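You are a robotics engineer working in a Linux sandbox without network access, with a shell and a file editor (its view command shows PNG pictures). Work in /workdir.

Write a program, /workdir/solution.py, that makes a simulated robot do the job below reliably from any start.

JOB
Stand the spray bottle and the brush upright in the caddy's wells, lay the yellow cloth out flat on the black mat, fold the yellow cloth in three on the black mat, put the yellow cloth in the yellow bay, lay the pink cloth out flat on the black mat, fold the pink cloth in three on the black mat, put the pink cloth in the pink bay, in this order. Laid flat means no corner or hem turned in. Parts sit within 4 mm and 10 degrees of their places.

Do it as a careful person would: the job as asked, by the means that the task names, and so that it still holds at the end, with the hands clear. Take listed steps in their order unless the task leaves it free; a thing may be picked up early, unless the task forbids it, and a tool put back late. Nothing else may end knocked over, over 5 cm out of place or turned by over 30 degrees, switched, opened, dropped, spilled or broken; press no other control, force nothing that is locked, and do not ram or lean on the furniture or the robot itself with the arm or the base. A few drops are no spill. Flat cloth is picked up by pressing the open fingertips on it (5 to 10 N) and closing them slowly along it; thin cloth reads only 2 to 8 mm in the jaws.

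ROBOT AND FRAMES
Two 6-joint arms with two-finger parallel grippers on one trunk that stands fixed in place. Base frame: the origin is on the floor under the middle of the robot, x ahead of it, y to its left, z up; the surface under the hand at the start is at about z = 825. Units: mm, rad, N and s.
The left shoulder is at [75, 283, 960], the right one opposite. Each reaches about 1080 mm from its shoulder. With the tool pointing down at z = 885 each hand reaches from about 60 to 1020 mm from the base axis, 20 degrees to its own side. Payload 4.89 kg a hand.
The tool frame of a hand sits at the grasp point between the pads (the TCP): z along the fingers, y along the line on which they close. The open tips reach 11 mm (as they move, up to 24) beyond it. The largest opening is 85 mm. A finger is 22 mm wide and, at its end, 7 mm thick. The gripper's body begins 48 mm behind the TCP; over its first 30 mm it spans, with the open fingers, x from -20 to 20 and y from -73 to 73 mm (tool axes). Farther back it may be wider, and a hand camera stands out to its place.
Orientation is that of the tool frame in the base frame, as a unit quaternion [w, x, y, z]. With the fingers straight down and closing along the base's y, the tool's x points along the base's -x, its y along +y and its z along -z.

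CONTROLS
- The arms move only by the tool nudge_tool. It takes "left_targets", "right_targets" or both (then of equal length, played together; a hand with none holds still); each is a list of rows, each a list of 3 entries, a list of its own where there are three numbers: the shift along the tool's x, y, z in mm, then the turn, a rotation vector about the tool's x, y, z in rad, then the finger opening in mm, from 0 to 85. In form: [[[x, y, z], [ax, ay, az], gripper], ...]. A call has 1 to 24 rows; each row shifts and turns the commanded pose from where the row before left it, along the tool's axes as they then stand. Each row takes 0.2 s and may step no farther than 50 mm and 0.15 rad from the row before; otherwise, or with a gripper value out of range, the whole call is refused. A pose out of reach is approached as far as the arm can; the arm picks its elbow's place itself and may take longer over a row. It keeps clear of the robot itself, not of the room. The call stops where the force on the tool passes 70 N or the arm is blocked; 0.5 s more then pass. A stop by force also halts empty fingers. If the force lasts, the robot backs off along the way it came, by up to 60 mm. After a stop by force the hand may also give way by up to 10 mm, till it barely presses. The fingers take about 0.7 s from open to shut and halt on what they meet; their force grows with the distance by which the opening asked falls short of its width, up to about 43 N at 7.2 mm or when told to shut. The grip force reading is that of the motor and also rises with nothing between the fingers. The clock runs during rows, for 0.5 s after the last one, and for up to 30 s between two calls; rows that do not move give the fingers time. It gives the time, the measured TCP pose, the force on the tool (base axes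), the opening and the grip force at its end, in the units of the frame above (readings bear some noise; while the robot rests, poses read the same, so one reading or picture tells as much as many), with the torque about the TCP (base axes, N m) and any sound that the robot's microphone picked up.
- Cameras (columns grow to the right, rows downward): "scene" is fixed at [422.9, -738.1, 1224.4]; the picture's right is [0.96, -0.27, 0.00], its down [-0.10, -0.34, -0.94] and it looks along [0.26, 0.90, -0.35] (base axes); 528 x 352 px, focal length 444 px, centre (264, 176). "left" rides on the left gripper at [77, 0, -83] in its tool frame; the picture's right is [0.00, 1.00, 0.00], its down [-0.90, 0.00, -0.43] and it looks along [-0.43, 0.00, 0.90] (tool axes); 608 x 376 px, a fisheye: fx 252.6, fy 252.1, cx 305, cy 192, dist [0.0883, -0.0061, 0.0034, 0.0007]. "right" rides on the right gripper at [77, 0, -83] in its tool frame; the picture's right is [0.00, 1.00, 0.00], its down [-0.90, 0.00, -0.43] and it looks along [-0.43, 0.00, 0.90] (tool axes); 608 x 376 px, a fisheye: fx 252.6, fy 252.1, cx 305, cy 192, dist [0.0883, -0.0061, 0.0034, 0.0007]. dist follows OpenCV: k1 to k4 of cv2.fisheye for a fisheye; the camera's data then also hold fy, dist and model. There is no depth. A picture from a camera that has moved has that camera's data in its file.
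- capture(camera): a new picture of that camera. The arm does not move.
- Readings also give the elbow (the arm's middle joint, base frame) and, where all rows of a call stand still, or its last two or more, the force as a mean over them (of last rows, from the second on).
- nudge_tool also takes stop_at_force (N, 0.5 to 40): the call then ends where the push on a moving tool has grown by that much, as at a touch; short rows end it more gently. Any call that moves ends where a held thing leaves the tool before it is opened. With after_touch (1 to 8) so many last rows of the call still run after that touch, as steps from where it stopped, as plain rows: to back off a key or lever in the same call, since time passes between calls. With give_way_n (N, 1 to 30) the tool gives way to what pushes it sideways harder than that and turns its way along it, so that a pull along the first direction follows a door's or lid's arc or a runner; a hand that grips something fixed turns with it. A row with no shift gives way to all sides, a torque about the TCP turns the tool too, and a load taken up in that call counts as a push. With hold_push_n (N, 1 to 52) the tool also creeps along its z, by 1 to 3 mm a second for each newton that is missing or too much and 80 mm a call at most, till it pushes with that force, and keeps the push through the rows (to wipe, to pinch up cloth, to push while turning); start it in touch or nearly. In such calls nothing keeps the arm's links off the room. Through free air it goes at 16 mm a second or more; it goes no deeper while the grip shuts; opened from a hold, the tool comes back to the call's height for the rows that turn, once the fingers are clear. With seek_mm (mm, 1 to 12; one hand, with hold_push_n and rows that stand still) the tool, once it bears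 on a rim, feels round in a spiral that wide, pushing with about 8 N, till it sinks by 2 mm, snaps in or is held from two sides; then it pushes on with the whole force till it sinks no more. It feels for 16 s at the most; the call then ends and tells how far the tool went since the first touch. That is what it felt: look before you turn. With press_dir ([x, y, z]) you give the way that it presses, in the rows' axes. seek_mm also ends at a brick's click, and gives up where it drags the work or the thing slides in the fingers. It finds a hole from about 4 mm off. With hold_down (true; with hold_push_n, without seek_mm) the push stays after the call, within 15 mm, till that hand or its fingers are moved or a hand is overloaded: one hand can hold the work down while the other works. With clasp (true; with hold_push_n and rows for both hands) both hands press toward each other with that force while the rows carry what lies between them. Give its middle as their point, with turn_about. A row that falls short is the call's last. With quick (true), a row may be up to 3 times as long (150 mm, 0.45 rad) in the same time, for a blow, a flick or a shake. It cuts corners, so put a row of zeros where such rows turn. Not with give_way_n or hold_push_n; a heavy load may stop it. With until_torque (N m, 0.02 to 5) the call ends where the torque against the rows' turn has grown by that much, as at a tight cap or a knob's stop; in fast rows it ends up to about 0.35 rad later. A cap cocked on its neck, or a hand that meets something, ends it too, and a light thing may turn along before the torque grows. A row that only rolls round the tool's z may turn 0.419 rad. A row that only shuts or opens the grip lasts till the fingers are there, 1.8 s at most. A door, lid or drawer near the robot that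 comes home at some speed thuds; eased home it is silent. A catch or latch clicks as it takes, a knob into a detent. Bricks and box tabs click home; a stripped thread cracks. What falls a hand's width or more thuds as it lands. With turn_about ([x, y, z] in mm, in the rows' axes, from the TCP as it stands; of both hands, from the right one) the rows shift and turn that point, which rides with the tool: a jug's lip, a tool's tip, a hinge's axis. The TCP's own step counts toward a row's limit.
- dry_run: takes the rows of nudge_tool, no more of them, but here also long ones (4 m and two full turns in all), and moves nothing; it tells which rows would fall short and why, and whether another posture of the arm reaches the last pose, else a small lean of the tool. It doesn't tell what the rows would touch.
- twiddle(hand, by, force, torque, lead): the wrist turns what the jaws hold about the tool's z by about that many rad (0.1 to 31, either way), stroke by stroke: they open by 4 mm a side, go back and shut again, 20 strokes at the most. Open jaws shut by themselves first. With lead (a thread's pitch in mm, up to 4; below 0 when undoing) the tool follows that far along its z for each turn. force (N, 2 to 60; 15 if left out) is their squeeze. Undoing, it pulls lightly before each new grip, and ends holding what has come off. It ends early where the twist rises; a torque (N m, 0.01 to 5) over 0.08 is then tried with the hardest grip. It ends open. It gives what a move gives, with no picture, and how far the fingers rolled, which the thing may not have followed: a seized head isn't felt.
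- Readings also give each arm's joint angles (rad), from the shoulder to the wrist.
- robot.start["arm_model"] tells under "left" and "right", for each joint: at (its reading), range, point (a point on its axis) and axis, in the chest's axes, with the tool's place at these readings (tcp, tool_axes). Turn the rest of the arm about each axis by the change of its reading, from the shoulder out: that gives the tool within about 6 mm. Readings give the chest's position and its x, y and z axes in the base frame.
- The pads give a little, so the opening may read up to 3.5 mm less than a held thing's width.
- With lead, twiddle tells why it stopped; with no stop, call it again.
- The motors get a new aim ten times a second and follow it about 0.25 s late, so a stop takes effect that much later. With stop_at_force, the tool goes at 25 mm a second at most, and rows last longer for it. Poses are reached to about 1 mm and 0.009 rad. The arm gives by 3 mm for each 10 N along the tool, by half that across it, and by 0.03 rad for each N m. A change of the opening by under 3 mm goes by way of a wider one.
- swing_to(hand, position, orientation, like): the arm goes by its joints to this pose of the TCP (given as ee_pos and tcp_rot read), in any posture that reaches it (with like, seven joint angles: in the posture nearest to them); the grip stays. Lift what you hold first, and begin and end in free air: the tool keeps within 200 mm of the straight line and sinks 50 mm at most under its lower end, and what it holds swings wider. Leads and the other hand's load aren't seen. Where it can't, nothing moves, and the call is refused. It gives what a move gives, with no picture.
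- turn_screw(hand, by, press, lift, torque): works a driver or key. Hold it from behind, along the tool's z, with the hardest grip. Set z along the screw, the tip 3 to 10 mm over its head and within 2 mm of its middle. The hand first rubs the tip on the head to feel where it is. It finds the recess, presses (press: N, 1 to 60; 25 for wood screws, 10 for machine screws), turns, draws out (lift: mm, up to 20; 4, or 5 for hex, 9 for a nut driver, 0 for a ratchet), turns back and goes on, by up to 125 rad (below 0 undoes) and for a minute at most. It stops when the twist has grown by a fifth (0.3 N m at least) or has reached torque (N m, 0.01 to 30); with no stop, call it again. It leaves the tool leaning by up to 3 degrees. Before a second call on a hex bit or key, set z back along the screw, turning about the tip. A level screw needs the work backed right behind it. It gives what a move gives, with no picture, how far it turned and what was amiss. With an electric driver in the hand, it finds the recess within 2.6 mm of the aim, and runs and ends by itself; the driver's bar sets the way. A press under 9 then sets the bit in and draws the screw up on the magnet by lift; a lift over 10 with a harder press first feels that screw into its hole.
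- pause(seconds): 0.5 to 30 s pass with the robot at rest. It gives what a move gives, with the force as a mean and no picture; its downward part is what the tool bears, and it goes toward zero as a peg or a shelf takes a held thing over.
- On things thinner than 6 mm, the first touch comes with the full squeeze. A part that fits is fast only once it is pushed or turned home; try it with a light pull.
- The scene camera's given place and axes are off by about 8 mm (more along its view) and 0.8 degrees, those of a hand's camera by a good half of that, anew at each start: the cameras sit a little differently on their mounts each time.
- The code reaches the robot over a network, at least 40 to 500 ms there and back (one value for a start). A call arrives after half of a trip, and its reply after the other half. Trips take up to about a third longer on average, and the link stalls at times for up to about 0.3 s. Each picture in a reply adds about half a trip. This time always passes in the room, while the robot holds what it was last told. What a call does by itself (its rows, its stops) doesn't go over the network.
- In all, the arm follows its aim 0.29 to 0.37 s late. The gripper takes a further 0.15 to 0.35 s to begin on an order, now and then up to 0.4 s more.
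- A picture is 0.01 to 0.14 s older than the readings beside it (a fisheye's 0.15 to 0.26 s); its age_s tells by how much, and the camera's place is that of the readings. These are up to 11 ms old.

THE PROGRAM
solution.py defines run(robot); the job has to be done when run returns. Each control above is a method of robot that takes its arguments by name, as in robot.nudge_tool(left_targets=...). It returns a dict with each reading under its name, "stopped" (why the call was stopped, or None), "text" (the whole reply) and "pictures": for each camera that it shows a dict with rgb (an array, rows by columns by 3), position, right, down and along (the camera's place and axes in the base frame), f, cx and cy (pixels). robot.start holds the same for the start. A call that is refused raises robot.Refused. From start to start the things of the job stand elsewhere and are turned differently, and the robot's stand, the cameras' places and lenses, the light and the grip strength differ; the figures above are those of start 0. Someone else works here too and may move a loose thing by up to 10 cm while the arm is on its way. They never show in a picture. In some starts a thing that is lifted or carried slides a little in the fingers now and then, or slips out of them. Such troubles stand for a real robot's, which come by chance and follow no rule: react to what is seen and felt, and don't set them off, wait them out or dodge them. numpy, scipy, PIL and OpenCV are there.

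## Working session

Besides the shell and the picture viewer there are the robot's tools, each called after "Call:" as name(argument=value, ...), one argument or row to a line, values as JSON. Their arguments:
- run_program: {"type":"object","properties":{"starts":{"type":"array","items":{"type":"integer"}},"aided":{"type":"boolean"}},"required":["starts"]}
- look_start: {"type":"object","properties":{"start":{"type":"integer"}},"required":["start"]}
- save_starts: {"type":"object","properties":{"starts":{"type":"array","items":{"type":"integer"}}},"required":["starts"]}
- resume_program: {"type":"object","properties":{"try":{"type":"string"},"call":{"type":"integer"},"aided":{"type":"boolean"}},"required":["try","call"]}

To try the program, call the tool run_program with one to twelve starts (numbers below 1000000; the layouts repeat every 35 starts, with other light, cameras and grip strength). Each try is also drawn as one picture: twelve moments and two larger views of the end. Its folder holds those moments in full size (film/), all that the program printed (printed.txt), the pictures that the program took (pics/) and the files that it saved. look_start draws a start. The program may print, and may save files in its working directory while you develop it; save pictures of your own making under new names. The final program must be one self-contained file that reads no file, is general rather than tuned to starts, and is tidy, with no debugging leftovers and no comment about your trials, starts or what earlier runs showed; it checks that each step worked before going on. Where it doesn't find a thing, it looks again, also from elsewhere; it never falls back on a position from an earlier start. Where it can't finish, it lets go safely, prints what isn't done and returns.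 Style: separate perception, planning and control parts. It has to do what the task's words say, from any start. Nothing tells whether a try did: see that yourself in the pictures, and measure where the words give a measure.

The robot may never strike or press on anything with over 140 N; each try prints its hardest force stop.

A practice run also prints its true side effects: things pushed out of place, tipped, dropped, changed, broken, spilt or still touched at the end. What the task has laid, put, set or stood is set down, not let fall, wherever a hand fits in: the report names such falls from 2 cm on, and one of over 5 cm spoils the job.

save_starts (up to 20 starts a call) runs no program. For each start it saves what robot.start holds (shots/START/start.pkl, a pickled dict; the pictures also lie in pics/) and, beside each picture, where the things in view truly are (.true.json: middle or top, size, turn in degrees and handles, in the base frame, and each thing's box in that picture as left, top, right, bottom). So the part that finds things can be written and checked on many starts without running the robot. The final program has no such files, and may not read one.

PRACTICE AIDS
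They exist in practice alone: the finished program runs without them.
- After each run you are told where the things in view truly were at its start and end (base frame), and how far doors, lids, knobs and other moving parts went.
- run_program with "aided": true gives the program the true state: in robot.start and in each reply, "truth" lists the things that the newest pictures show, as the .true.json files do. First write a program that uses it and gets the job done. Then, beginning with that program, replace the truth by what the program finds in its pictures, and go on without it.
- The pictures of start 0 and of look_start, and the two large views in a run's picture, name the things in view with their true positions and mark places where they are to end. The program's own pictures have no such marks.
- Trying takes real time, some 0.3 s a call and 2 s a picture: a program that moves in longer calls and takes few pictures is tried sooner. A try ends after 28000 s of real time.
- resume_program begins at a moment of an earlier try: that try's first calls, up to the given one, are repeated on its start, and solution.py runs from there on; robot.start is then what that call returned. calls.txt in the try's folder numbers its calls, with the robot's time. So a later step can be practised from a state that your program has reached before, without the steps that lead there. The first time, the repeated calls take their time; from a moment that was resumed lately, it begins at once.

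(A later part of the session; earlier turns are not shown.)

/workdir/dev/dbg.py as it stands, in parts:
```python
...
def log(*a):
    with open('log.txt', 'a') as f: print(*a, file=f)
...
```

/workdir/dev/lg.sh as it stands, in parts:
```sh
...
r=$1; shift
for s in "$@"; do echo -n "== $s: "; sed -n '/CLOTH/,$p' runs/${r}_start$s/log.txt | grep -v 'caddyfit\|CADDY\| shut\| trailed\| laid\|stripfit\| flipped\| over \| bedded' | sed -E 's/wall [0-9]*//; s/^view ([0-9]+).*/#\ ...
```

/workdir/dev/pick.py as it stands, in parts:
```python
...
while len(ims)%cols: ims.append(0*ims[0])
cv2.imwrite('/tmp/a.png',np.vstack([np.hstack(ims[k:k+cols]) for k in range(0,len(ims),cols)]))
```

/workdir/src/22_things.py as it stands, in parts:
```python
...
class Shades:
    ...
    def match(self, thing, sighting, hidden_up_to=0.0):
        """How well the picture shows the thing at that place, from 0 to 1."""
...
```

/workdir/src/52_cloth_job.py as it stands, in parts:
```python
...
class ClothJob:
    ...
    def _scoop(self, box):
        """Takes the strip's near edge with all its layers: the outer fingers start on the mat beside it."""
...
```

```bash
cd /workdir; for s in 1089 1093 1095 1099 1100 1102 1111 1112 1114 1116; do echo "== $s"; grep -h 'CLOTH\|FLAT\|FOLDED\|STRIP\|BEDDED\|UNDONE\|AGAIN\|INBAY\|NUDGE\|FAILED\| pinched\| over \|!!' runs/018_start$s/log.txt | sed -n '/CLOTH/,$p' | awk '/CLOTH/{f=0; print} /FLAT/{f=1} f||/FAILED/' | sed -E 's/wall [0-9]*//; s/ t [0-9.]+ ([lr] )/ \1/; s/array|np.float64//g; s/\.([] ,])/\1/g; s/[()]//g; s/ +/ /g; s/\[ /[/g; s/^ pinched/p/; s/ [lr] w/ /g; s/(top [0-9]+).*/\1/; s/TRUE (\[[-0-9.]+ [-0-9.]+) [-0-9.]+\]/T\1]/' | cut -c1-90 | tr '\n' ';'; echo; done
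```

```text
== 1089
CLOTH yellow 0.55;FLAT True t 243.6 ;p 2.4 2.3 ;FOLDED [81 12.6] [82 253] 3.0 5.4 True TRUE [79.2 15.1 6 ] top 21;STRIP 48.0 3.2;p 3.1 4.0 ; over 3.1 4.0 ;BEDDED [47.1 4.2] [83 260] -3.6 11.1 False TRUE [45.9 4.5 8 ] top 33;STRIP 40.0 3.2;p 5.2 3.3 ; over 5.2 3.3 ;INBAY [7.8, -1.6], [78, 252], -1.1 TRUE [8.2 2.4 9 ] top 24;NUDGE;INBAY [2.6, -2.5], [78, 247], -3.5 TRUE [4.5 1.7 7 ] top 23;CLOTH pink 0.8;FLAT True t 543.7 ;p 2.9 2.5 ;FOLDED [85.5 -8.1] [83 253] -3.6 4.6 True TRUE [84.8 -6.1 5 ] top 18;STRIP 48.0 2.0;p 4.4 3.3 ; over 3.4 3.3 ;BEDDED [52.2 2.4] [79 259] 0.7 6.2 True TRUE [50.2 4.5 8 ] top 29;STRIP 40.0 2.0;p 4.1 3.7 ; over 3.6 3.7 ;INBAY [-0.5, 2.2], [78, 247], 1.0 TRUE [3.4 5.7 9 ] top 28;
== 1093
CLOTH yellow 0.55;FLAT True t 263.2 ; !! SHORT stopped in row 2 right hand: the held thing left the tool; the commanded pose is;p 2.5 0.0 ;FLAT True t 301.5 ;p 2.5 1.8 ;FOLDED [84.9 13.4] [91 258] 9.1 13.5 False TRUE [86 14.9 7 ] top 29;STRIP 48.0 3.2;p 4.9 7.2 ; over 4.9 7.2 ;BEDDED [45.7 4.5] [94 255] 3.2 20.0 False TRUE [45.7 2.8 7 ] top 26;STRIP 40.0 3.2;p 4.6 2.7 ;AGAIN [53.9 6.7] [94 247] 8.2 17.9 False TRUE [50.7 3.5 7 ] top 22;STRIP 40.0 3.2;p 4.4 6.3 ; over 4.4 6.3 ;INBAY None TRUE [5.9 10.6 13 ] top 38;CLOTH pink 0.8;FLAT True t 579.3 ;p 2.4 2.4 ;FOLDED [81.3 -1.4] [78 259] 1.8 11.1 False TRUE [81.8 -0.7 7 ] top 24;STRIP 48.0 2.0;p 4.1 3.8 ; over 4.1 3.8 ;BEDDED [47.8 -0.2] [77 260] 0.0 11.6 False TRUE [44.3 -0.1 7 ] top 35;STRIP 40.0 2.0;p 3.9 4.0 ; over 3.9 4.0 ;INBAY [10.1, 5 ], [77, 249], 0.0 TRUE [5.4 1.4 7 ] top 35;NUDGE;INBAY [7.5, 3.4], [73, 246], 1.1 TRUE [3.7 0.7 6 ] top 25;
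== 1095
CLOTH yellow 0.55;FLAT True t 283.6 ;p 8.1 2.4 ; !! SHORT stopped in row 5 left hand: the held thing left the tool; the commanded pose is ;FOLDED [10.5 10.5] [189 250] 6.1 10.2 False TRUE [3.7 8.8 4 ] top 31;STRIP 48.0 3.2;p 2.5 2.6 ;UNDONE [11.2 10.2] [193 247] 5.5 13.8 False TRUE [6.5 7.4 4 ] top 25;STRIP 40.0 3.2;p 2.5 2.8 ;AGAIN [9.2 10.2] [197 247] 4.8 23.9 False TRUE [5.1 7.4 4 ] top 19;STRIP 40.0 3.2;p 2.5 2.9 ;AGAIN [12.9 11 ] [189 247] 6.1 11.0 False TRUE [-1.3 8.1 5 ] top 24;STRIP 40.0 3.2;p 11.4 4.7 ; over 11.2 4.7 ;INBAY None TRUE [-47.9 -17.6 12 ] top 36;CLOTH pink 0.8;FLAT False t 633.4 ;p 2.8 2.1 ;FOLDED [112 16.1] [88 252] 7.7 13.8 False TRUE [117.5 15.3 7 ] top 28;STRIP 48.0 2.0;p 9.2 3.7 ; over 9.2 3.7 ;BEDDED [63.4 -8.1] [108 255] -6.5 39.8 False TRUE [56.7 -15.9 9 ] top 35;STRIP 40.0 2.0;p 2.5 3.4 ;AGAIN [66 -11.5] [95 254] -13.5 35.9 False TRUE [61 -15.9 8 ] top 25;STRIP 40.0 2.0;p 4.3 3.7 ; over 4.3 3.7 ;INBAY None TRUE [13 -3.9 11 ] top 35;
== 1099
CLOTH yellow 0.55;FLAT True t 270.3 ;p 3.0 2.8 ;FOLDED [86.5 9.1] [94 251] -0.7 4.0 False TRUE [83.5 9.6 3 ] top 11;STRIP 48.0 2.0;p 2.9 6.4 ;UNDONE [104.1 8.6] [94 251] -0.2 12.0 False TRUE [98.4 8.9 4 ] top 21;STRIP 40.0 2.0;p 10.8 6.9 ; over 10.8 6.9 ;INBAY [4.7, -0.3], [76, 238], -3.2 TRUE [-2.9 -12.6 12 ] top 34;NUDGE;INBAY [3.8, -12.6], [78, 242], -4.9 TRUE [-3.8 -12.6 10 ] top 28;CLOTH pink 0.8;FLAT True t 543.6 ;p 2.9 0.6 ;p 1.9 2.6 ; !! GAP 5 t 580.5;FLAT True t 614.3 ;p 2.0 3.0 ;FOLDED [66.3 2.9] [84 258] 3.2 8.9 True TRUE [66.5 2.5 6 ] top 28;STRIP 48.0 3.2;p 3.0 4.2 ;UNDONE [74.9 0.5] [77 257] 4.1 13.5 False TRUE [73.6 1.1 6 ] top 38;STRIP 40.0 3.2;p 7.7 5.7 ; over 7.2 5.7 ;INBAY [5.4, -0.2], [78, 257], -0.9 TRUE [3.3 0.3 10 ] top 30;NUDGE;INBAY [1.5, 0.7], [78, 256], -0.3 TRUE [0.9 0.2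 8 ] top 27;
== 1100
CLOTH yellow 0.8;FLAT True t 243.9 ;p 2.3 1.7 ;FOLDED [73.1 9.2] [96 251] -7.0 4.7 False TRUE [68.9 7.9 3 ] top 18;STRIP 40.0 3.2;p 11.5 3.4 ; over 11.5 3.4 ;BEDDED [50.3 -14.8] [108 250] -3.4 24.2 False TRUE [41.3 -18.3 7 ] top 34;STRIP 48.0 2.0;p 3.1 4.2 ; over 3.1 4.4 ;INBAY [0.8, 0.4], [74, 251], 3.7 TRUE [4.2 -5.2 9 ] top 29;CLOTH pink 0.55;FLAT True t 447.0 ;p 1.9 1.9 ;FOLDED [77.5 5.5] [98 250] -2.4 14.7 False TRUE [73.8 1.5 5 ] top 43;STRIP 40.0 2.0;p 10.1 3.5 ; over 10.1 3.5 ;BEDDED [37.8 0.9] [73 255] -0.4 18.2 False TRUE [34.9 -2.1 10 ] top 30;STRIP 48.0 3.2;p 3.4 3.4 ; over 3.1 3.4 ;INBAY [11.6, -4.9], [73, 260], 0.5 TRUE [10.3 0.2 9 ] top 30;NUDGE;INBAY [7.8, -5.1], [75, 259], 1.0 TRUE [7.1 0.2 9 ] top 28;
== 1102
CLOTH yellow 0.8;FLAT True t 259.6 ;p 2.5 2.6 ;FOLDED [84.4 7.7] [90 251] -0.9 8.3 True TRUE [84.3 7.2 3 ] top 21;STRIP 48.0 3.2;p 6.2 4.8 ; over 6.2 4.8 ;BEDDED [47.1 -1.2] [81 251] -2.0 6.0 True TRUE [42.5 -2 8 ] top 27;STRIP 40.0 3.2;p 8.5 6.9 ; over 8.5 6.9 ;INBAY [12.1, 1.8], [76, 248], -2.6 TRUE [4.6 1.8 8 ] top 27;NUDGE;INBAY [4.7, 1 ], [78, 246], -2.3 TRUE [-0.3 1 6 ] top 22;CLOTH pink 0.55;FLAT True t 466.4 ;p 1.8 0.1 ;FLAT True t 500.5 ;p 2.4 0.1 ;FAILED fold;
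== 1111
CLOTH yellow 0.55;FLAT True t 234.2 ;p 2.3 2.8 ;FOLDED [82.5 11.5] [81 254] 0.3 4.2 True TRUE [79.1 10.4 5 ] top 22;STRIP 48.0 2.0;p 3.4 8.0 ; over 3.4 7.2 ;BEDDED [45 -6.1] [81 249] -3.1 9.9 True TRUE [44.4 -4.5 10 ] top 34;STRIP 40.0 2.0;p 3.4 7.0 ; over 3.4 7.0 ;INBAY [1.5, -0.2], [94, 250], -1.1 TRUE [18.3 2.1 11 ] top 29;CLOTH pink 0.8;FLAT True t 418.7 ;p 2.4 1.6 ;FOLDED [72 -7.8] [89 256] -3.1 10.6 True TRUE [73.4 -6.6 5 ] top 22;STRIP 48.0 3.2;p 10.4 11.1 ; over 10.8 11.1 ;BEDDED [38.5 0.5] [81 256] -1.1 9.5 True TRUE [39.5 0.4 8 ] top 32;STRIP 40.0 3.2;p 3.2 3.5 ; over 3.2 3.5 ;INBAY [1.4, -0.9], [100, 251], 0.2 TRUE [8.6 -0.1 9 ] top 24;
== 1112
CLOTH yellow 0.8;FLAT True t 240.2 ;p 2.1 2.8 ;FOLDED [64.9 4.3] [84 254] 0.3 6.1 True TRUE [64.9 3.4 5 ] top 24;STRIP 40.0 2.0;p 2.7 3.2 ;UNDONE [77.1 2.3] [88 254] 0.1 11.3 False TRUE [77.6 3.4 5 ] top 26;STRIP 48.0 3.2;p 3.4 4.0 ; over 3.4 4.0 ;INBAY [4.8, -1.2], [79, 255], -0.5 TRUE [10.4 2.7 6 ] top 24;NUDGE;INBAY [-0.8, 0.7], [78, 249], -4.1 TRUE [6 4.2 6 ] top 25;CLOTH pink 0.55;FLAT True t 452.8 ;p 1.8 3.0 ;FOLDED [72.2 0.4] [81 256] 0.7 6.8 True TRUE [71.2 -0.1 5 ] top 25;STRIP 40.0 3.2;p 7.7 3.3 ; over 7.2 3.3 ;BEDDED [38.8 -5.4] [80 251] -2.2 12.8 False TRUE [34.5 -4.3 10 ] top 35;STRIP 48.0 2.0;p 6.8 3.5 ; over 6.8 3.5 ;INBAY None TRUE [13.5 -2.4 10 ] top 41;
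== 1114
CLOTH yellow 0.8;FAILED time;
== 1116
CLOTH yellow 0.8;FLAT True t 287.2 ;p 1.9 2.5 ;FOLDED [88.5 7.1] [81 258] 2.4 7.1 True TRUE [86.9 7.4 5 ] top 22;STRIP 40.0 2.0;p 6.0 3.7 ; over 5.5 3.7 ;BEDDED [46.3 -6.2] [81 255] -2.7 8.9 True TRUE [42.4 -4.7 10 ] top 32;STRIP 48.0 3.2;p 7.6 4.8 ; over 7.2 4.8 ;INBAY [-2.1, -4.1], [94, 252], -0.4 TRUE [14.4 -0 11 ] top 38;NUDGE;INBAY [-2.6, -3.8], [93, 251], -0.2 TRUE [14.7 -0.1 11 ] top 37;CLOTH pink 0.55;FLAT True t 520.2 ;p 2.5 1.3 ;FOLDED [70.7 3.7] [98 253] -5.6 13.5 False TRUE [70.7 5.3 7 ] top 30;STRIP 40.0 3.2;p 2.8 3.2 ;UNDONE [84.1 1.2] [107 251] -9.8 7.7 False TRUE [81.3 3.2 3 ] top 17;STRIP 48.0 2.0;p 7.1 4.0 ; over 6.4 4.0 ;INBAY [-4.4, -4.8], [75, 255], -1.2 TRUE [4.1 -2 7 ] top 44;NUDGE;INBAY [-4 , -1.6], [79, 249], -2.0 TRUE [5.4 -1.5 7 ] top 43;
```

```bash
cd /workdir; cat > dev/after.py <<'E'
import sys,re,cv2,numpy as np
# after.py run tag size cols starts... : top views taken just before each log line with the tag
run,tag,sz,cols=sys.argv[1],sys.argv[2],int(sys.argv[3]),int(sys.argv[4]); ims=[]
for s in sys.argv[5:]:
    k=0
    for l in open(f'runs/{run}_start{s}/log.txt'):
        if l.startswith('view'): k=int(l.split()[1])
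        if re.match(tag,l):
            im=cv2.imread(f'runs/{run}_start{s}/top_{k:02d}.jpg'); n=im.shape[0]; c=int(n*0.22); w=int(n*0.34)
            im=im[c:n-c,w:n-w]; im=cv2.resize(im,None,fx=sz/im.shape[0],fy=sz/im.shape[0],interpolation=cv2.INTER_AREA)
            t=re.search(r'top (\d+)',l); cv2.putText(im,f'{s}:{k} h{t and t[1]}',(2,13),0,0.45,(255,255,255),1); ims.append(im)
while len(ims)%cols: ims.append(0*ims[0])
cv2.imwrite('/tmp/a.png',np.vstack([np.hstack(ims[k:k+cols]) for k in range(0,len(ims),cols)]))
E
python3 dev/after.py 018 FOLDED 330 9 1089 1093 1095 1099 1100 1102 1111 1112 1116
```

```text
(no output)
```

View /tmp/a.png

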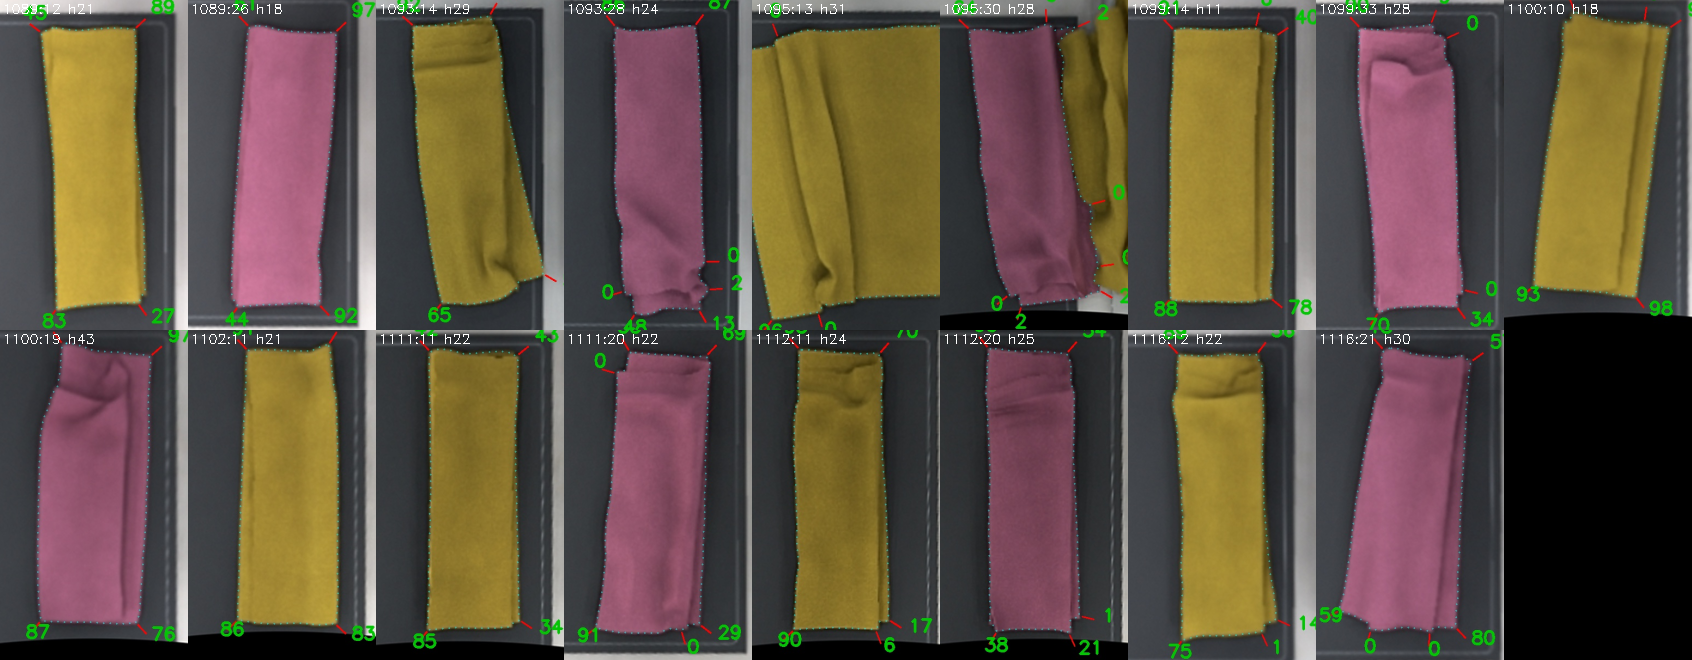

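```bash
cd /workdir; cat > dev/snaps.py <<'E'
import sys,cv2,glob,numpy as np
# snaps.py run tag scale cols starts...
run,tag,sc,cols=sys.argv[1],sys.argv[2],float(sys.argv[3]),int(sys.argv[4]); ims=[]
for s in sys.argv[5:]:
    for f in sorted(glob.glob(f'runs/{run}_start{s}/s*_{tag}.jpg')):
        im=cv2.imread(f)[60:270,30:270]; im=cv2.resize(im,None,fx=sc,fy=sc,interpolation=cv2.INTER_AREA if sc<1 else cv2.INTER_CUBIC); cv2.putText(im,f'{s} '+f.split('/')[-1][:5],(2,13),0,0.45,(255,255,255),1); ims.append(im)
while len(ims)%cols: ims.append(0*ims[0])
cv2.imwrite('/tmp/a.png',np.vstack([np.hstack(ims[k:k+cols]) for k in range(0,len(ims),cols)]))
E
python3 dev/snaps.py 018 flip 0.85 8 1089 1093 1099 1100 1111 1112
```

```text
(no output)
```

View /tmp/a.png

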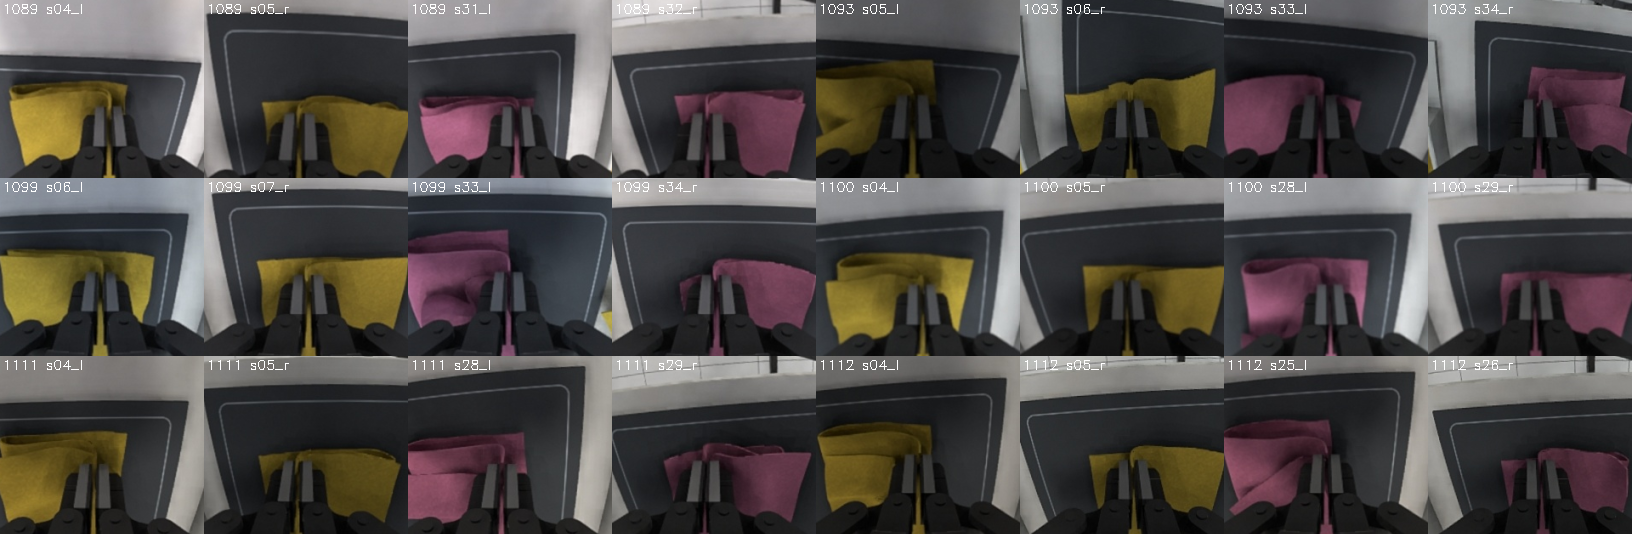

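```bash
cd /workdir; cat > dev/bays.py <<'E'
import sys,cv2,glob,re,numpy as np
run,sc,cols=sys.argv[1],float(sys.argv[2]),int(sys.argv[3]); ims=[]
for s in sys.argv[4:]:
    L=[l for l in open(f'runs/{run}_start{s}/log.txt') if l.startswith('INBAY')]
    for f,l in zip(sorted(glob.glob(f'runs/{run}_start{s}/bay*.png'),key=lambda f:int(re.findall(r'(\d+).png',f)[0])),L):
        im=cv2.rotate(cv2.imread(f)[115:255,170:440],cv2.ROTATE_90_CLOCKWISE); im=cv2.resize(im,None,fx=sc,fy=sc,interpolation=cv2.INTER_CUBIC)
        t=re.search(r'top (\d+)',l); cv2.putText(im,f'{s} '+f[-6:-4]+f' h{t and t[1]}',(2,13),0,0.45,(0,0,0),1); ims.append(im)
while len(ims)%cols: ims.append(0*ims[0])
cv2.imwrite('/tmp/a.png',np.vstack([np.hstack(ims[k:k+cols]) for k in range(0,len(ims),cols)]))
E
python3 dev/bays.py 018 1.3 9 1089 1093 1099 1102 1111 1112 1116
```

```text
(no output)
```

View /tmp/a.png

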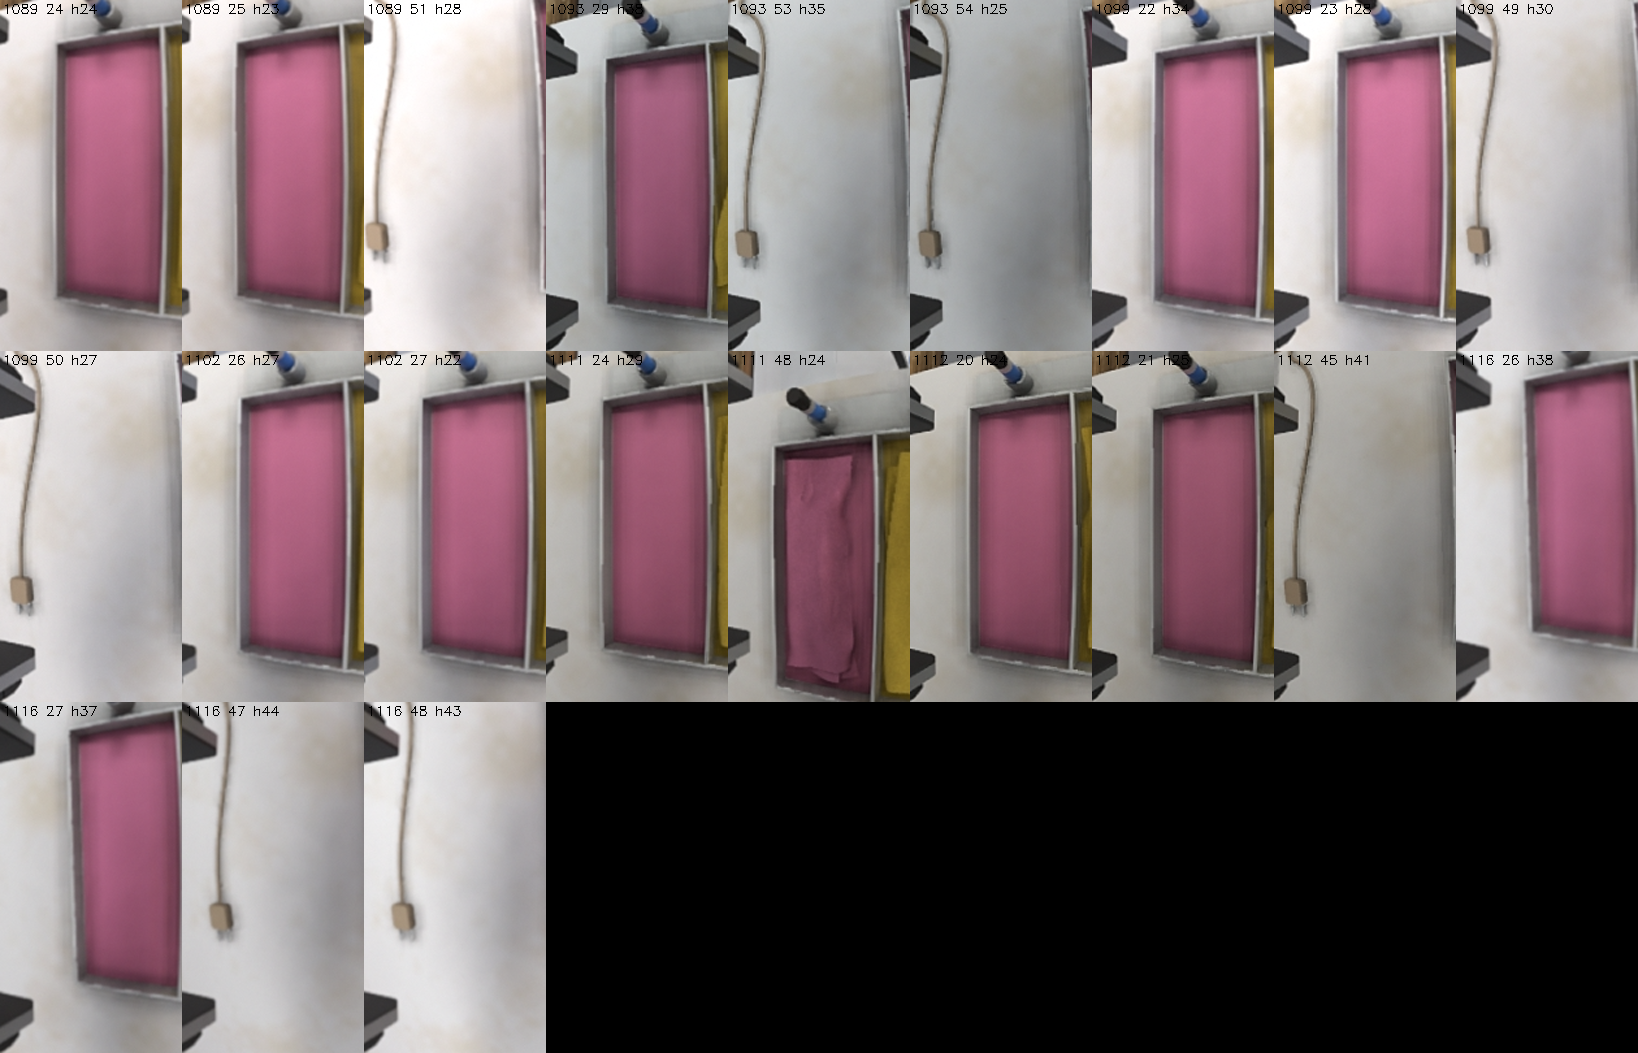

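```bash
cd /workdir; sed -i 's/\[115:255,170:440\]/[236:376,160:450]/' dev/bays.py; python3 dev/bays.py 018 1.3 9 1089 1093 1099 1102 1111 1112 1116; python3 -c "
import cv2; im=cv2.imread('/tmp/a.png'); cv2.imwrite('/tmp/a.png', im[:754])"
```

```text
(no output)
```

View /tmp/a.png

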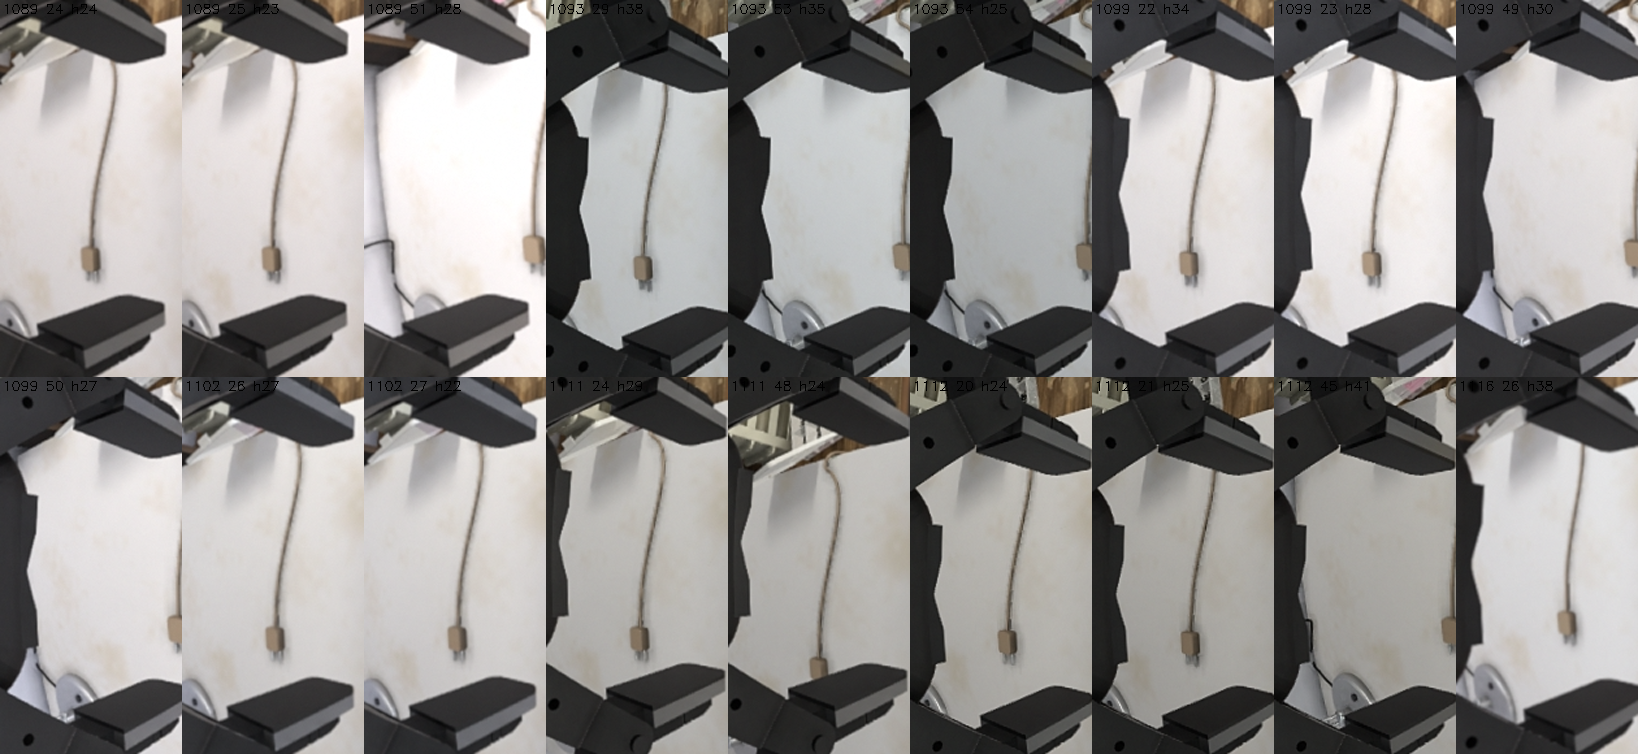

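```bash
cd /workdir; sed -i 's/\[236:376,160:450\]/[12:152,170:440]/' dev/bays.py; python3 dev/bays.py 018 1.3 9 1089 1093 1099 1102 1111 1112 1116; python3 -c "
import cv2; im=cv2.imread('/tmp/a.png'); cv2.imwrite('/tmp/a.png', im[:702])"
```

```text
(no output)
```

View /tmp/a.png

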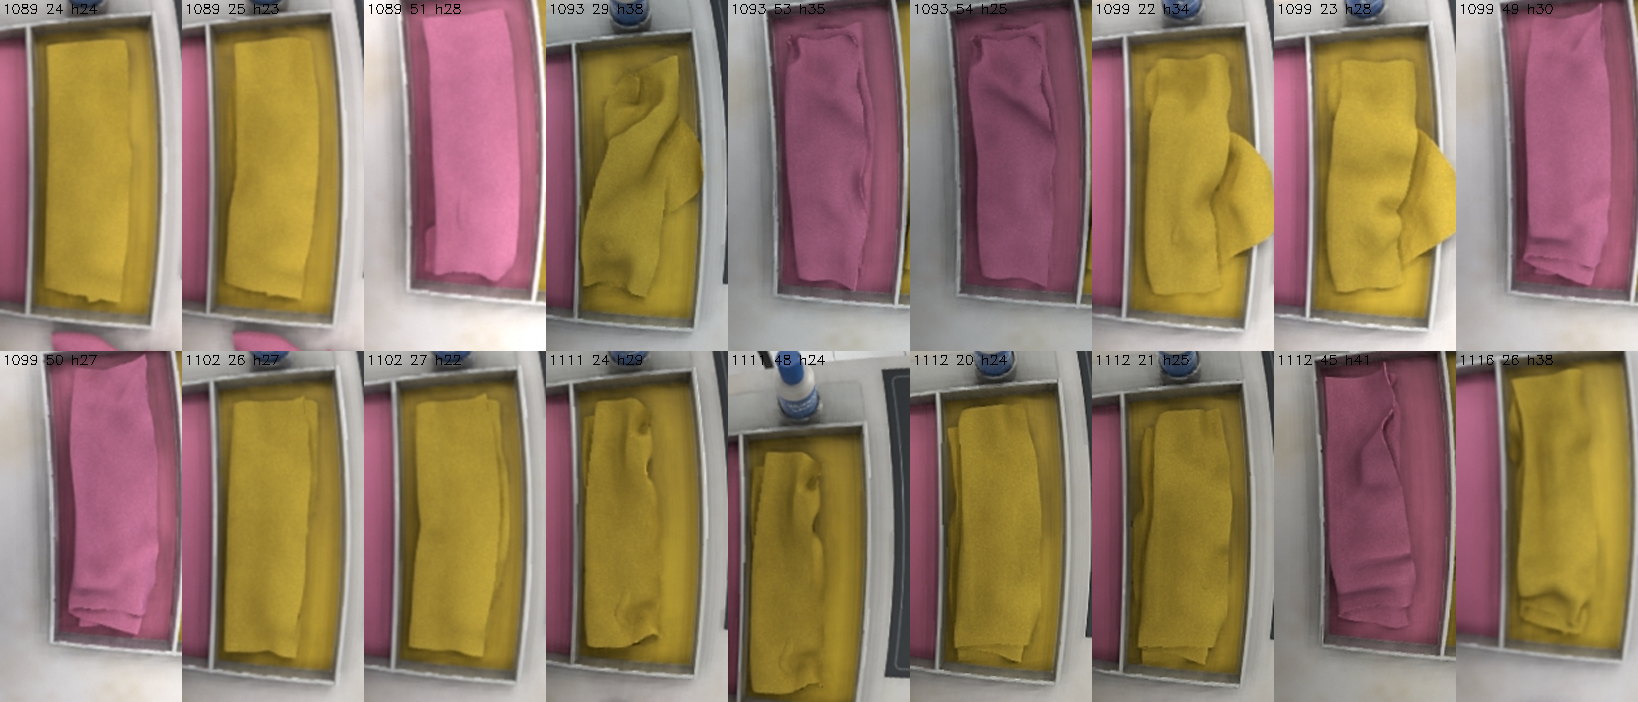

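```bash
cd /workdir; python3 - <<'E'
import cv2,glob,re,numpy as np
ims=[]
for s in (1089,1093,1099,1100,1102,1111,1112,1116):
    L=open(f'runs/018_start{s}/log.txt').read().split('\n'); fs=sorted(glob.glob(f'runs/018_start{s}/s*_scoop.jpg')); n=0; fresh=False
    for i,l in enumerate(L):
        if l.startswith('FOLDED'): fresh=True
        if l.startswith('STRIP'):
            w=re.findall(r'w([\d.]+)',next(x for x in L[i:] if 'pinched' in x))
            if fresh:
                for j in (0,1):
                    im=cv2.imread(fs[n+j])[70:230,50:250].copy(); cv2.putText(im,f'{s} {l[6:]} {w[j]}',(2,13),0,0.42,(0,255,0),1); ims.append(im)
            fresh=False; n+=2
while len(ims)%8: ims.append(0*ims[0])
cv2.imwrite('/tmp/a.png',np.vstack([np.hstack(ims[k:k+8]) for k in range(0,len(ims),8)]))
E
```

```text
(no output)
```

View /tmp/a.png

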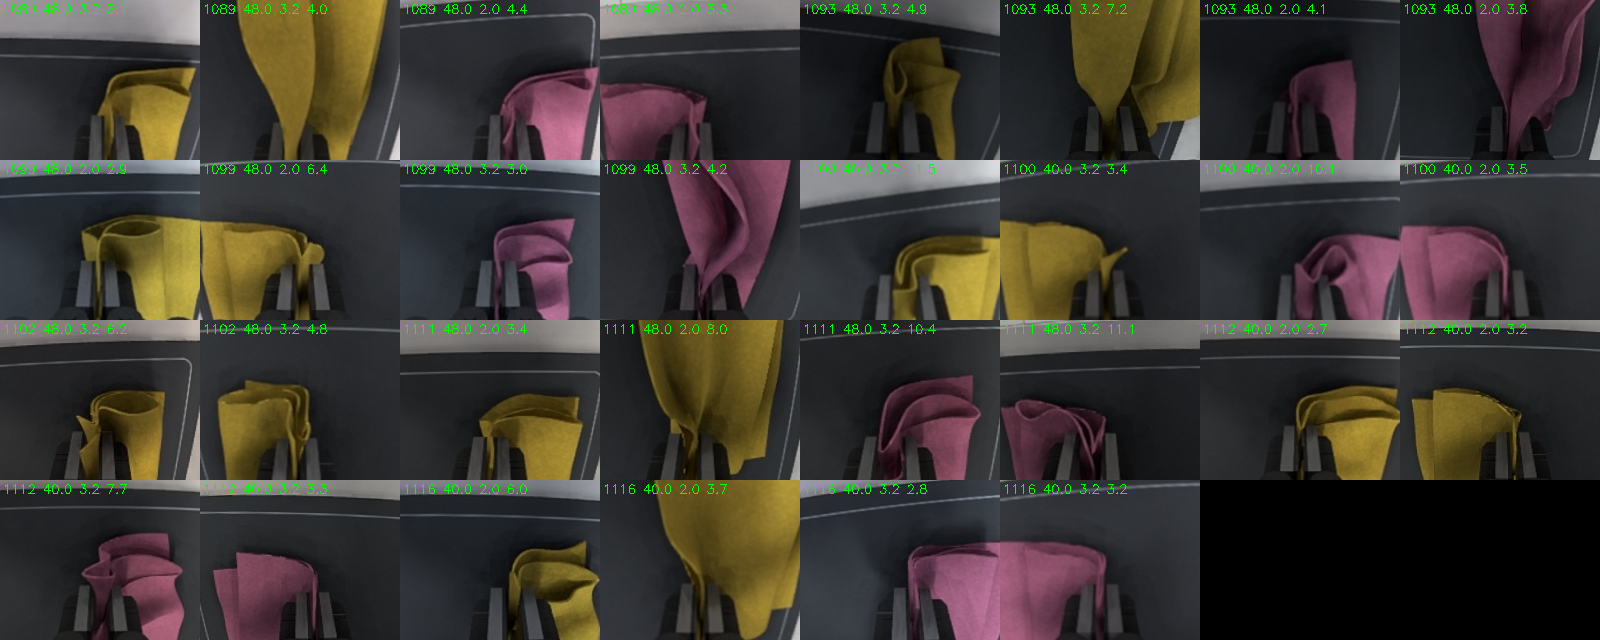

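```bash
cd /workdir; for s in 1115 1119; do echo "== $s"; grep -v 'caddyfit\|CAL\|wellfit' runs/018_start$s/log.txt | sed -E 's/wall [0-9]*//; s/array|np.float(64|32)//g; s/[(),]//g; s/\.([] ])/\1/g; s/ +/ /g; s/\[ /[/g; s/stopped in row/row/; s/spray //; s/left hand//' | cut -c1-100 | awk '/ spot/{ if ($NF=="None"||$NF<0.3) next} 1' | tr '\n' ';' | cut -c1-3200; echo; done
```

```text
== 1115
cal t 21.9 ;CADDY [775.4 -151.4 829 ] -44.94; inwell bottle [0 0] 0.0; spot bottle [623.3 248.6 825 ] [0 0 1] 0.6; spot brush [667.9 218.7 825 ] [0 0 1] 0.61;PICK bottle [623.3 248.6 825 ] [0 -30 -40]; near [623.8 249.1 825 ] 0.72; near [623.7 250.1 825 ] 0.73; shut t 51.2 l w33.2 ; ahead -0.8 [623.7 249.7 825 ]; carried t 57.4 l w19.3 ;CADDY [775.4 -151.3 829 ] -45.04; inwell bottle [3 4] 0.2; spot brush [668.2 218 825 ] [0 0 1] 0.68; spot brush [667.8 218.3 825 ] [0 0 1] 0.71; spot bottle [560.1 -145.2 846 ] [0.52 -0.86 0 ] 0.67; spot brush [668.4 217.3 825 ] [0 0 1] 0.73;HANDY bottle [560 -145 846] [0.52 -0.86 0 ]; near [563.5 -148.8 846 ] 0.69; near [558.8 -143.4 846 ] 0.62;CADDY [774.7 -150.2 829 ] -45.41; inwell bottle [3.5 2.5] 0.19; spot brush [667.8 217.6 825 ] [0 0 1] 0.68; spot brush [667.8 219.2 825 ] [0 0 1] 0.71; spot bottle [561.2 -144 846 ] [0.53 -0.85 0 ] 0.67; spot brush [668.6 217.3 825 ] [0 0 1] 0.72;HANDY bottle [561 -144 846] [0.53 -0.85 0 ]; near [564.3 -146.1 846 ] 0.68; near [559.2 -140.6 846 ] 0.63;CADDY [774.4 -149 829 ] -45.55; inwell bottle [5 7] 0.17; spot brush [668.6 217.9 825 ] [0 0 1] 0.68; spot brush [667.5 218.4 825 ] [0 0 1] 0.72; spot bottle [559.3 -148.2 846 ] [0.59 -0.81 0 ] 0.68; spot brush [667.2 216.3 825 ] [0 0 1] 0.72;HANDY bottle [559 -148 846] [0.59 -0.81 0 ]; near [564.2 -146.2 846 ] 0.68; near [558.9 -140.9 846 ] 0.62;CADDY [774 -147.9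 829 ] -45.95; inwell bottle [13 6] 0.13; spot brush [668.9 218.9 825 ] [0 0 1] 0.69; spot brush [667.5 218.3 825 ] [0 0 1] 0.74; spot bottle [557.8 -151.1 846 ] [0.67 -0.74 0 ] 0.68; spot brush [667.7 216.8 825 ] [0 0 1] 0.73;HANDY bottle [558 -151 846] [0.67 -0.74 0 ]; near [563.4 -146 846 ] 0.66; near [558.1 -141.7 846 ] 0.6;CADDY [774.9 -147.6 829 ] -46.12; inwell bottle [10 6.5] 0.14; spot brush [667.5 218.2 825 ] [0 0 1] 0.69; spot brush [666.3 218.2 825 ] [0 0 1] 0.71; spot bottle [559.6 -147.4 846 ] [0.6 -0.8 0 ] 0.69; spot brush [668.6 217.1 825 ] [0 0 1] 0.71;HANDY bottle [560 -147 846] [0.6 -0.8 0 ]; near [564.8 -145.1 846 ] 0.66; near [559.5 -139.8 846 ] 0.59;CADDY [775 -147.4 829 ] -46.17; inwell bottle [8.5 4 ] 0.17; spot brush [668.5 218.3 825 ] [0 0 1] 0.7; spot brush [667.6 218.1 825 ] [0 0 1] 0.72; spot bottle [558.3 -149.8 846 ] [0.64 -0.77 0 ] 0.67; spot brush [668.4 217.1 825 ] [0 0 1] 0.73;HANDY bottle [558 -150 846] [0.64 -0.77 0 ]; near [565.7 -143.3 846 ] 0.67; near [560 -138 846] 0.61;FAILED the bottle could not be stood in its well;end t 301.9 ;

== 1119
cal t 20.4 ;CADDY [773.3 -152.9 829 ] -44.97; inwell bottle [0 0] 0.0; spot bottle [630.3 252.4 825 ] [0 0 1] 0.6; spot brush [719.4 350.5 825 ] [0 0 1] 0.52; spot bottle [629.3 251.1 825 ] [0 0 1] 0.59; spot brush [719.7 349.8 825 ] [0 0 1] 0.78;PICK bottle [629.3 251.1 825 ] [0 -20 -40]; near [629.8 251.6 825 ] 0.77; near [629.8 251.9 825 ] 0.79; shut t 53.3 l w34.1 ; ahead 3.6 [629.8 251.8 825 ]; carried t 58.6 l w34.1 ; miss [1 -0.1 -1 ]; lowered [-0.8 -0.4 28.9] [0.2 -0.1 -0.6] row 8 : the force on the tool changed by as much as was as; pushed {} [-0.4 0.7 13.1] [2 1 -0.6]; sunk [-0.8 1 3 ] [3.6 0.6 2 ];CADDY [773.2 -153 829 ] -45.04; inwell bottle [-0.5 0.5] 0.58;DONE bottle t 77.1 ;CADDY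 [772.8 -153.1 829 ] -45.08; inwell brush [0 0] 0.0; spot brush [719 351.4 825 ] [0 0 1] 0.52; spot brush [719.8 349.7 825 ] [0 0 1] 0.77;PICK brush [719.8 349.7 825 ] [-30 100 100]; near [719.8 350.2 825 ] 0.66; near [720.2 350.5 825 ] 0.89; shut t 106.2 l w15.8 ; ahead 1.4 [720.2 350.6 825 ]; !! SHORT row 24 : the held thing left the tool; the commanded pose is now the measured one 'left' [;row 24 : the held thing left the tool; the commanded pose is now the measured one; carried t 112.7 l w0.0 ;CADDY [773.4 -153 829 ] -45.02; inwell brush [0 0] 0.0; spot bottle [626.1 -216.5 829 ] [0 0 1] 0.63; spot brush [672.2 -241.3 836.5] [0.63 0.77 0 ] 0.59;HANDY brush [672 -241 836] [0.63 0.77 0 ]; near [649.2 -190.6 836.5] 0.18;CADDY [772.9 -153.4 829 ] -45.04; inwell brush [0 0] 0.0; spot bottle [626.7 -215.4 829 ] [0 0 1] 0.61; spot brush [674.1 -245.4 836.5] [0.46 0.89 0 ] 0.57;HANDY brush [674 -245 836] [0.46 0.89 0 ]; near [667.2 -221.8 836.5] 0.25;CADDY [773.1 -153 829 ] -45.05; inwell brush [0 0] 0.0; spot bottle [626.9 -214.3 829 ] [0 0 1] 0.62; spot brush [673.9 -243.4 836.5] [0.48 0.88 0 ] 0.58;HANDY brush [674 -243 836] [0.48 0.88 0 ]; near [667.3 -221.7 836.5] 0.25;CADDY [772.7 -153.3 829 ] -45.03; inwell brush [0 0] 0.0; spot bottle [626.6 -215.3 829 ] [0 0 1] 0.62; spot brush [672 -246.1 836.5] [0.48 0.88 0 ] 0.54; spot bottle [626.7 -215.8 829 ] [0 0 1] 0.67; spot brush [723.4 -183.9 836.5] [-0.52 -0.85 0 ] 0.62;HANDY brush [723 -184 836] [-0.52 -0.85 0 ]; near [720.9 -166.9 836.5] 0.42; near [719.8 -178.8 836.5] 0.71;CADDY [773.2 -153.1 829 ] -45.06; inwell brush [0 0] 0.0; spot bottle [627 -215 829] [0 0 1] 0.62; spot brush [708.8 -206.4 836.5] [-0.5 -0.87 0 ] 0.58;HANDY brush [709 -206 836] [-0.5 -0.87 0 ]; near [718.7 -182.2 836.5] 0.84; !! SHORT None 'left'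 [695 -212 967] 52 [699.99 -208.67 969.15] -30 0]]; !! SHORT None 'left' [695 -212 831] 52 [697.4 -207.68 903.53] 7 0]]; near [743 -170.6 836.5] 0.48;CADDY [773.1 -153.1 829 ] -45.01; inwell brush [0 0] 0.0; spot bottle [626.3 -216.1 829 ] [0 0 1] 0.63; spot brush [705.3 -208.4 836.5] [-0.48 -0.88 0 ] 0.5; spot bottle [627.3 -217.5 829 ] [0 0 1] 0.69; spot brush [723.8 -187 836.5] [-0.35 -0.94 0 ] 0.65;HANDY brush [724 -187 836] [-0.35 -0.94 0 ]; near [715.5 -169.1 836.5] 0.45; near [713.6 -178.6 836.5] 0.5;FAILED the brush could not be stood in its well;end t 313.5 ;
```

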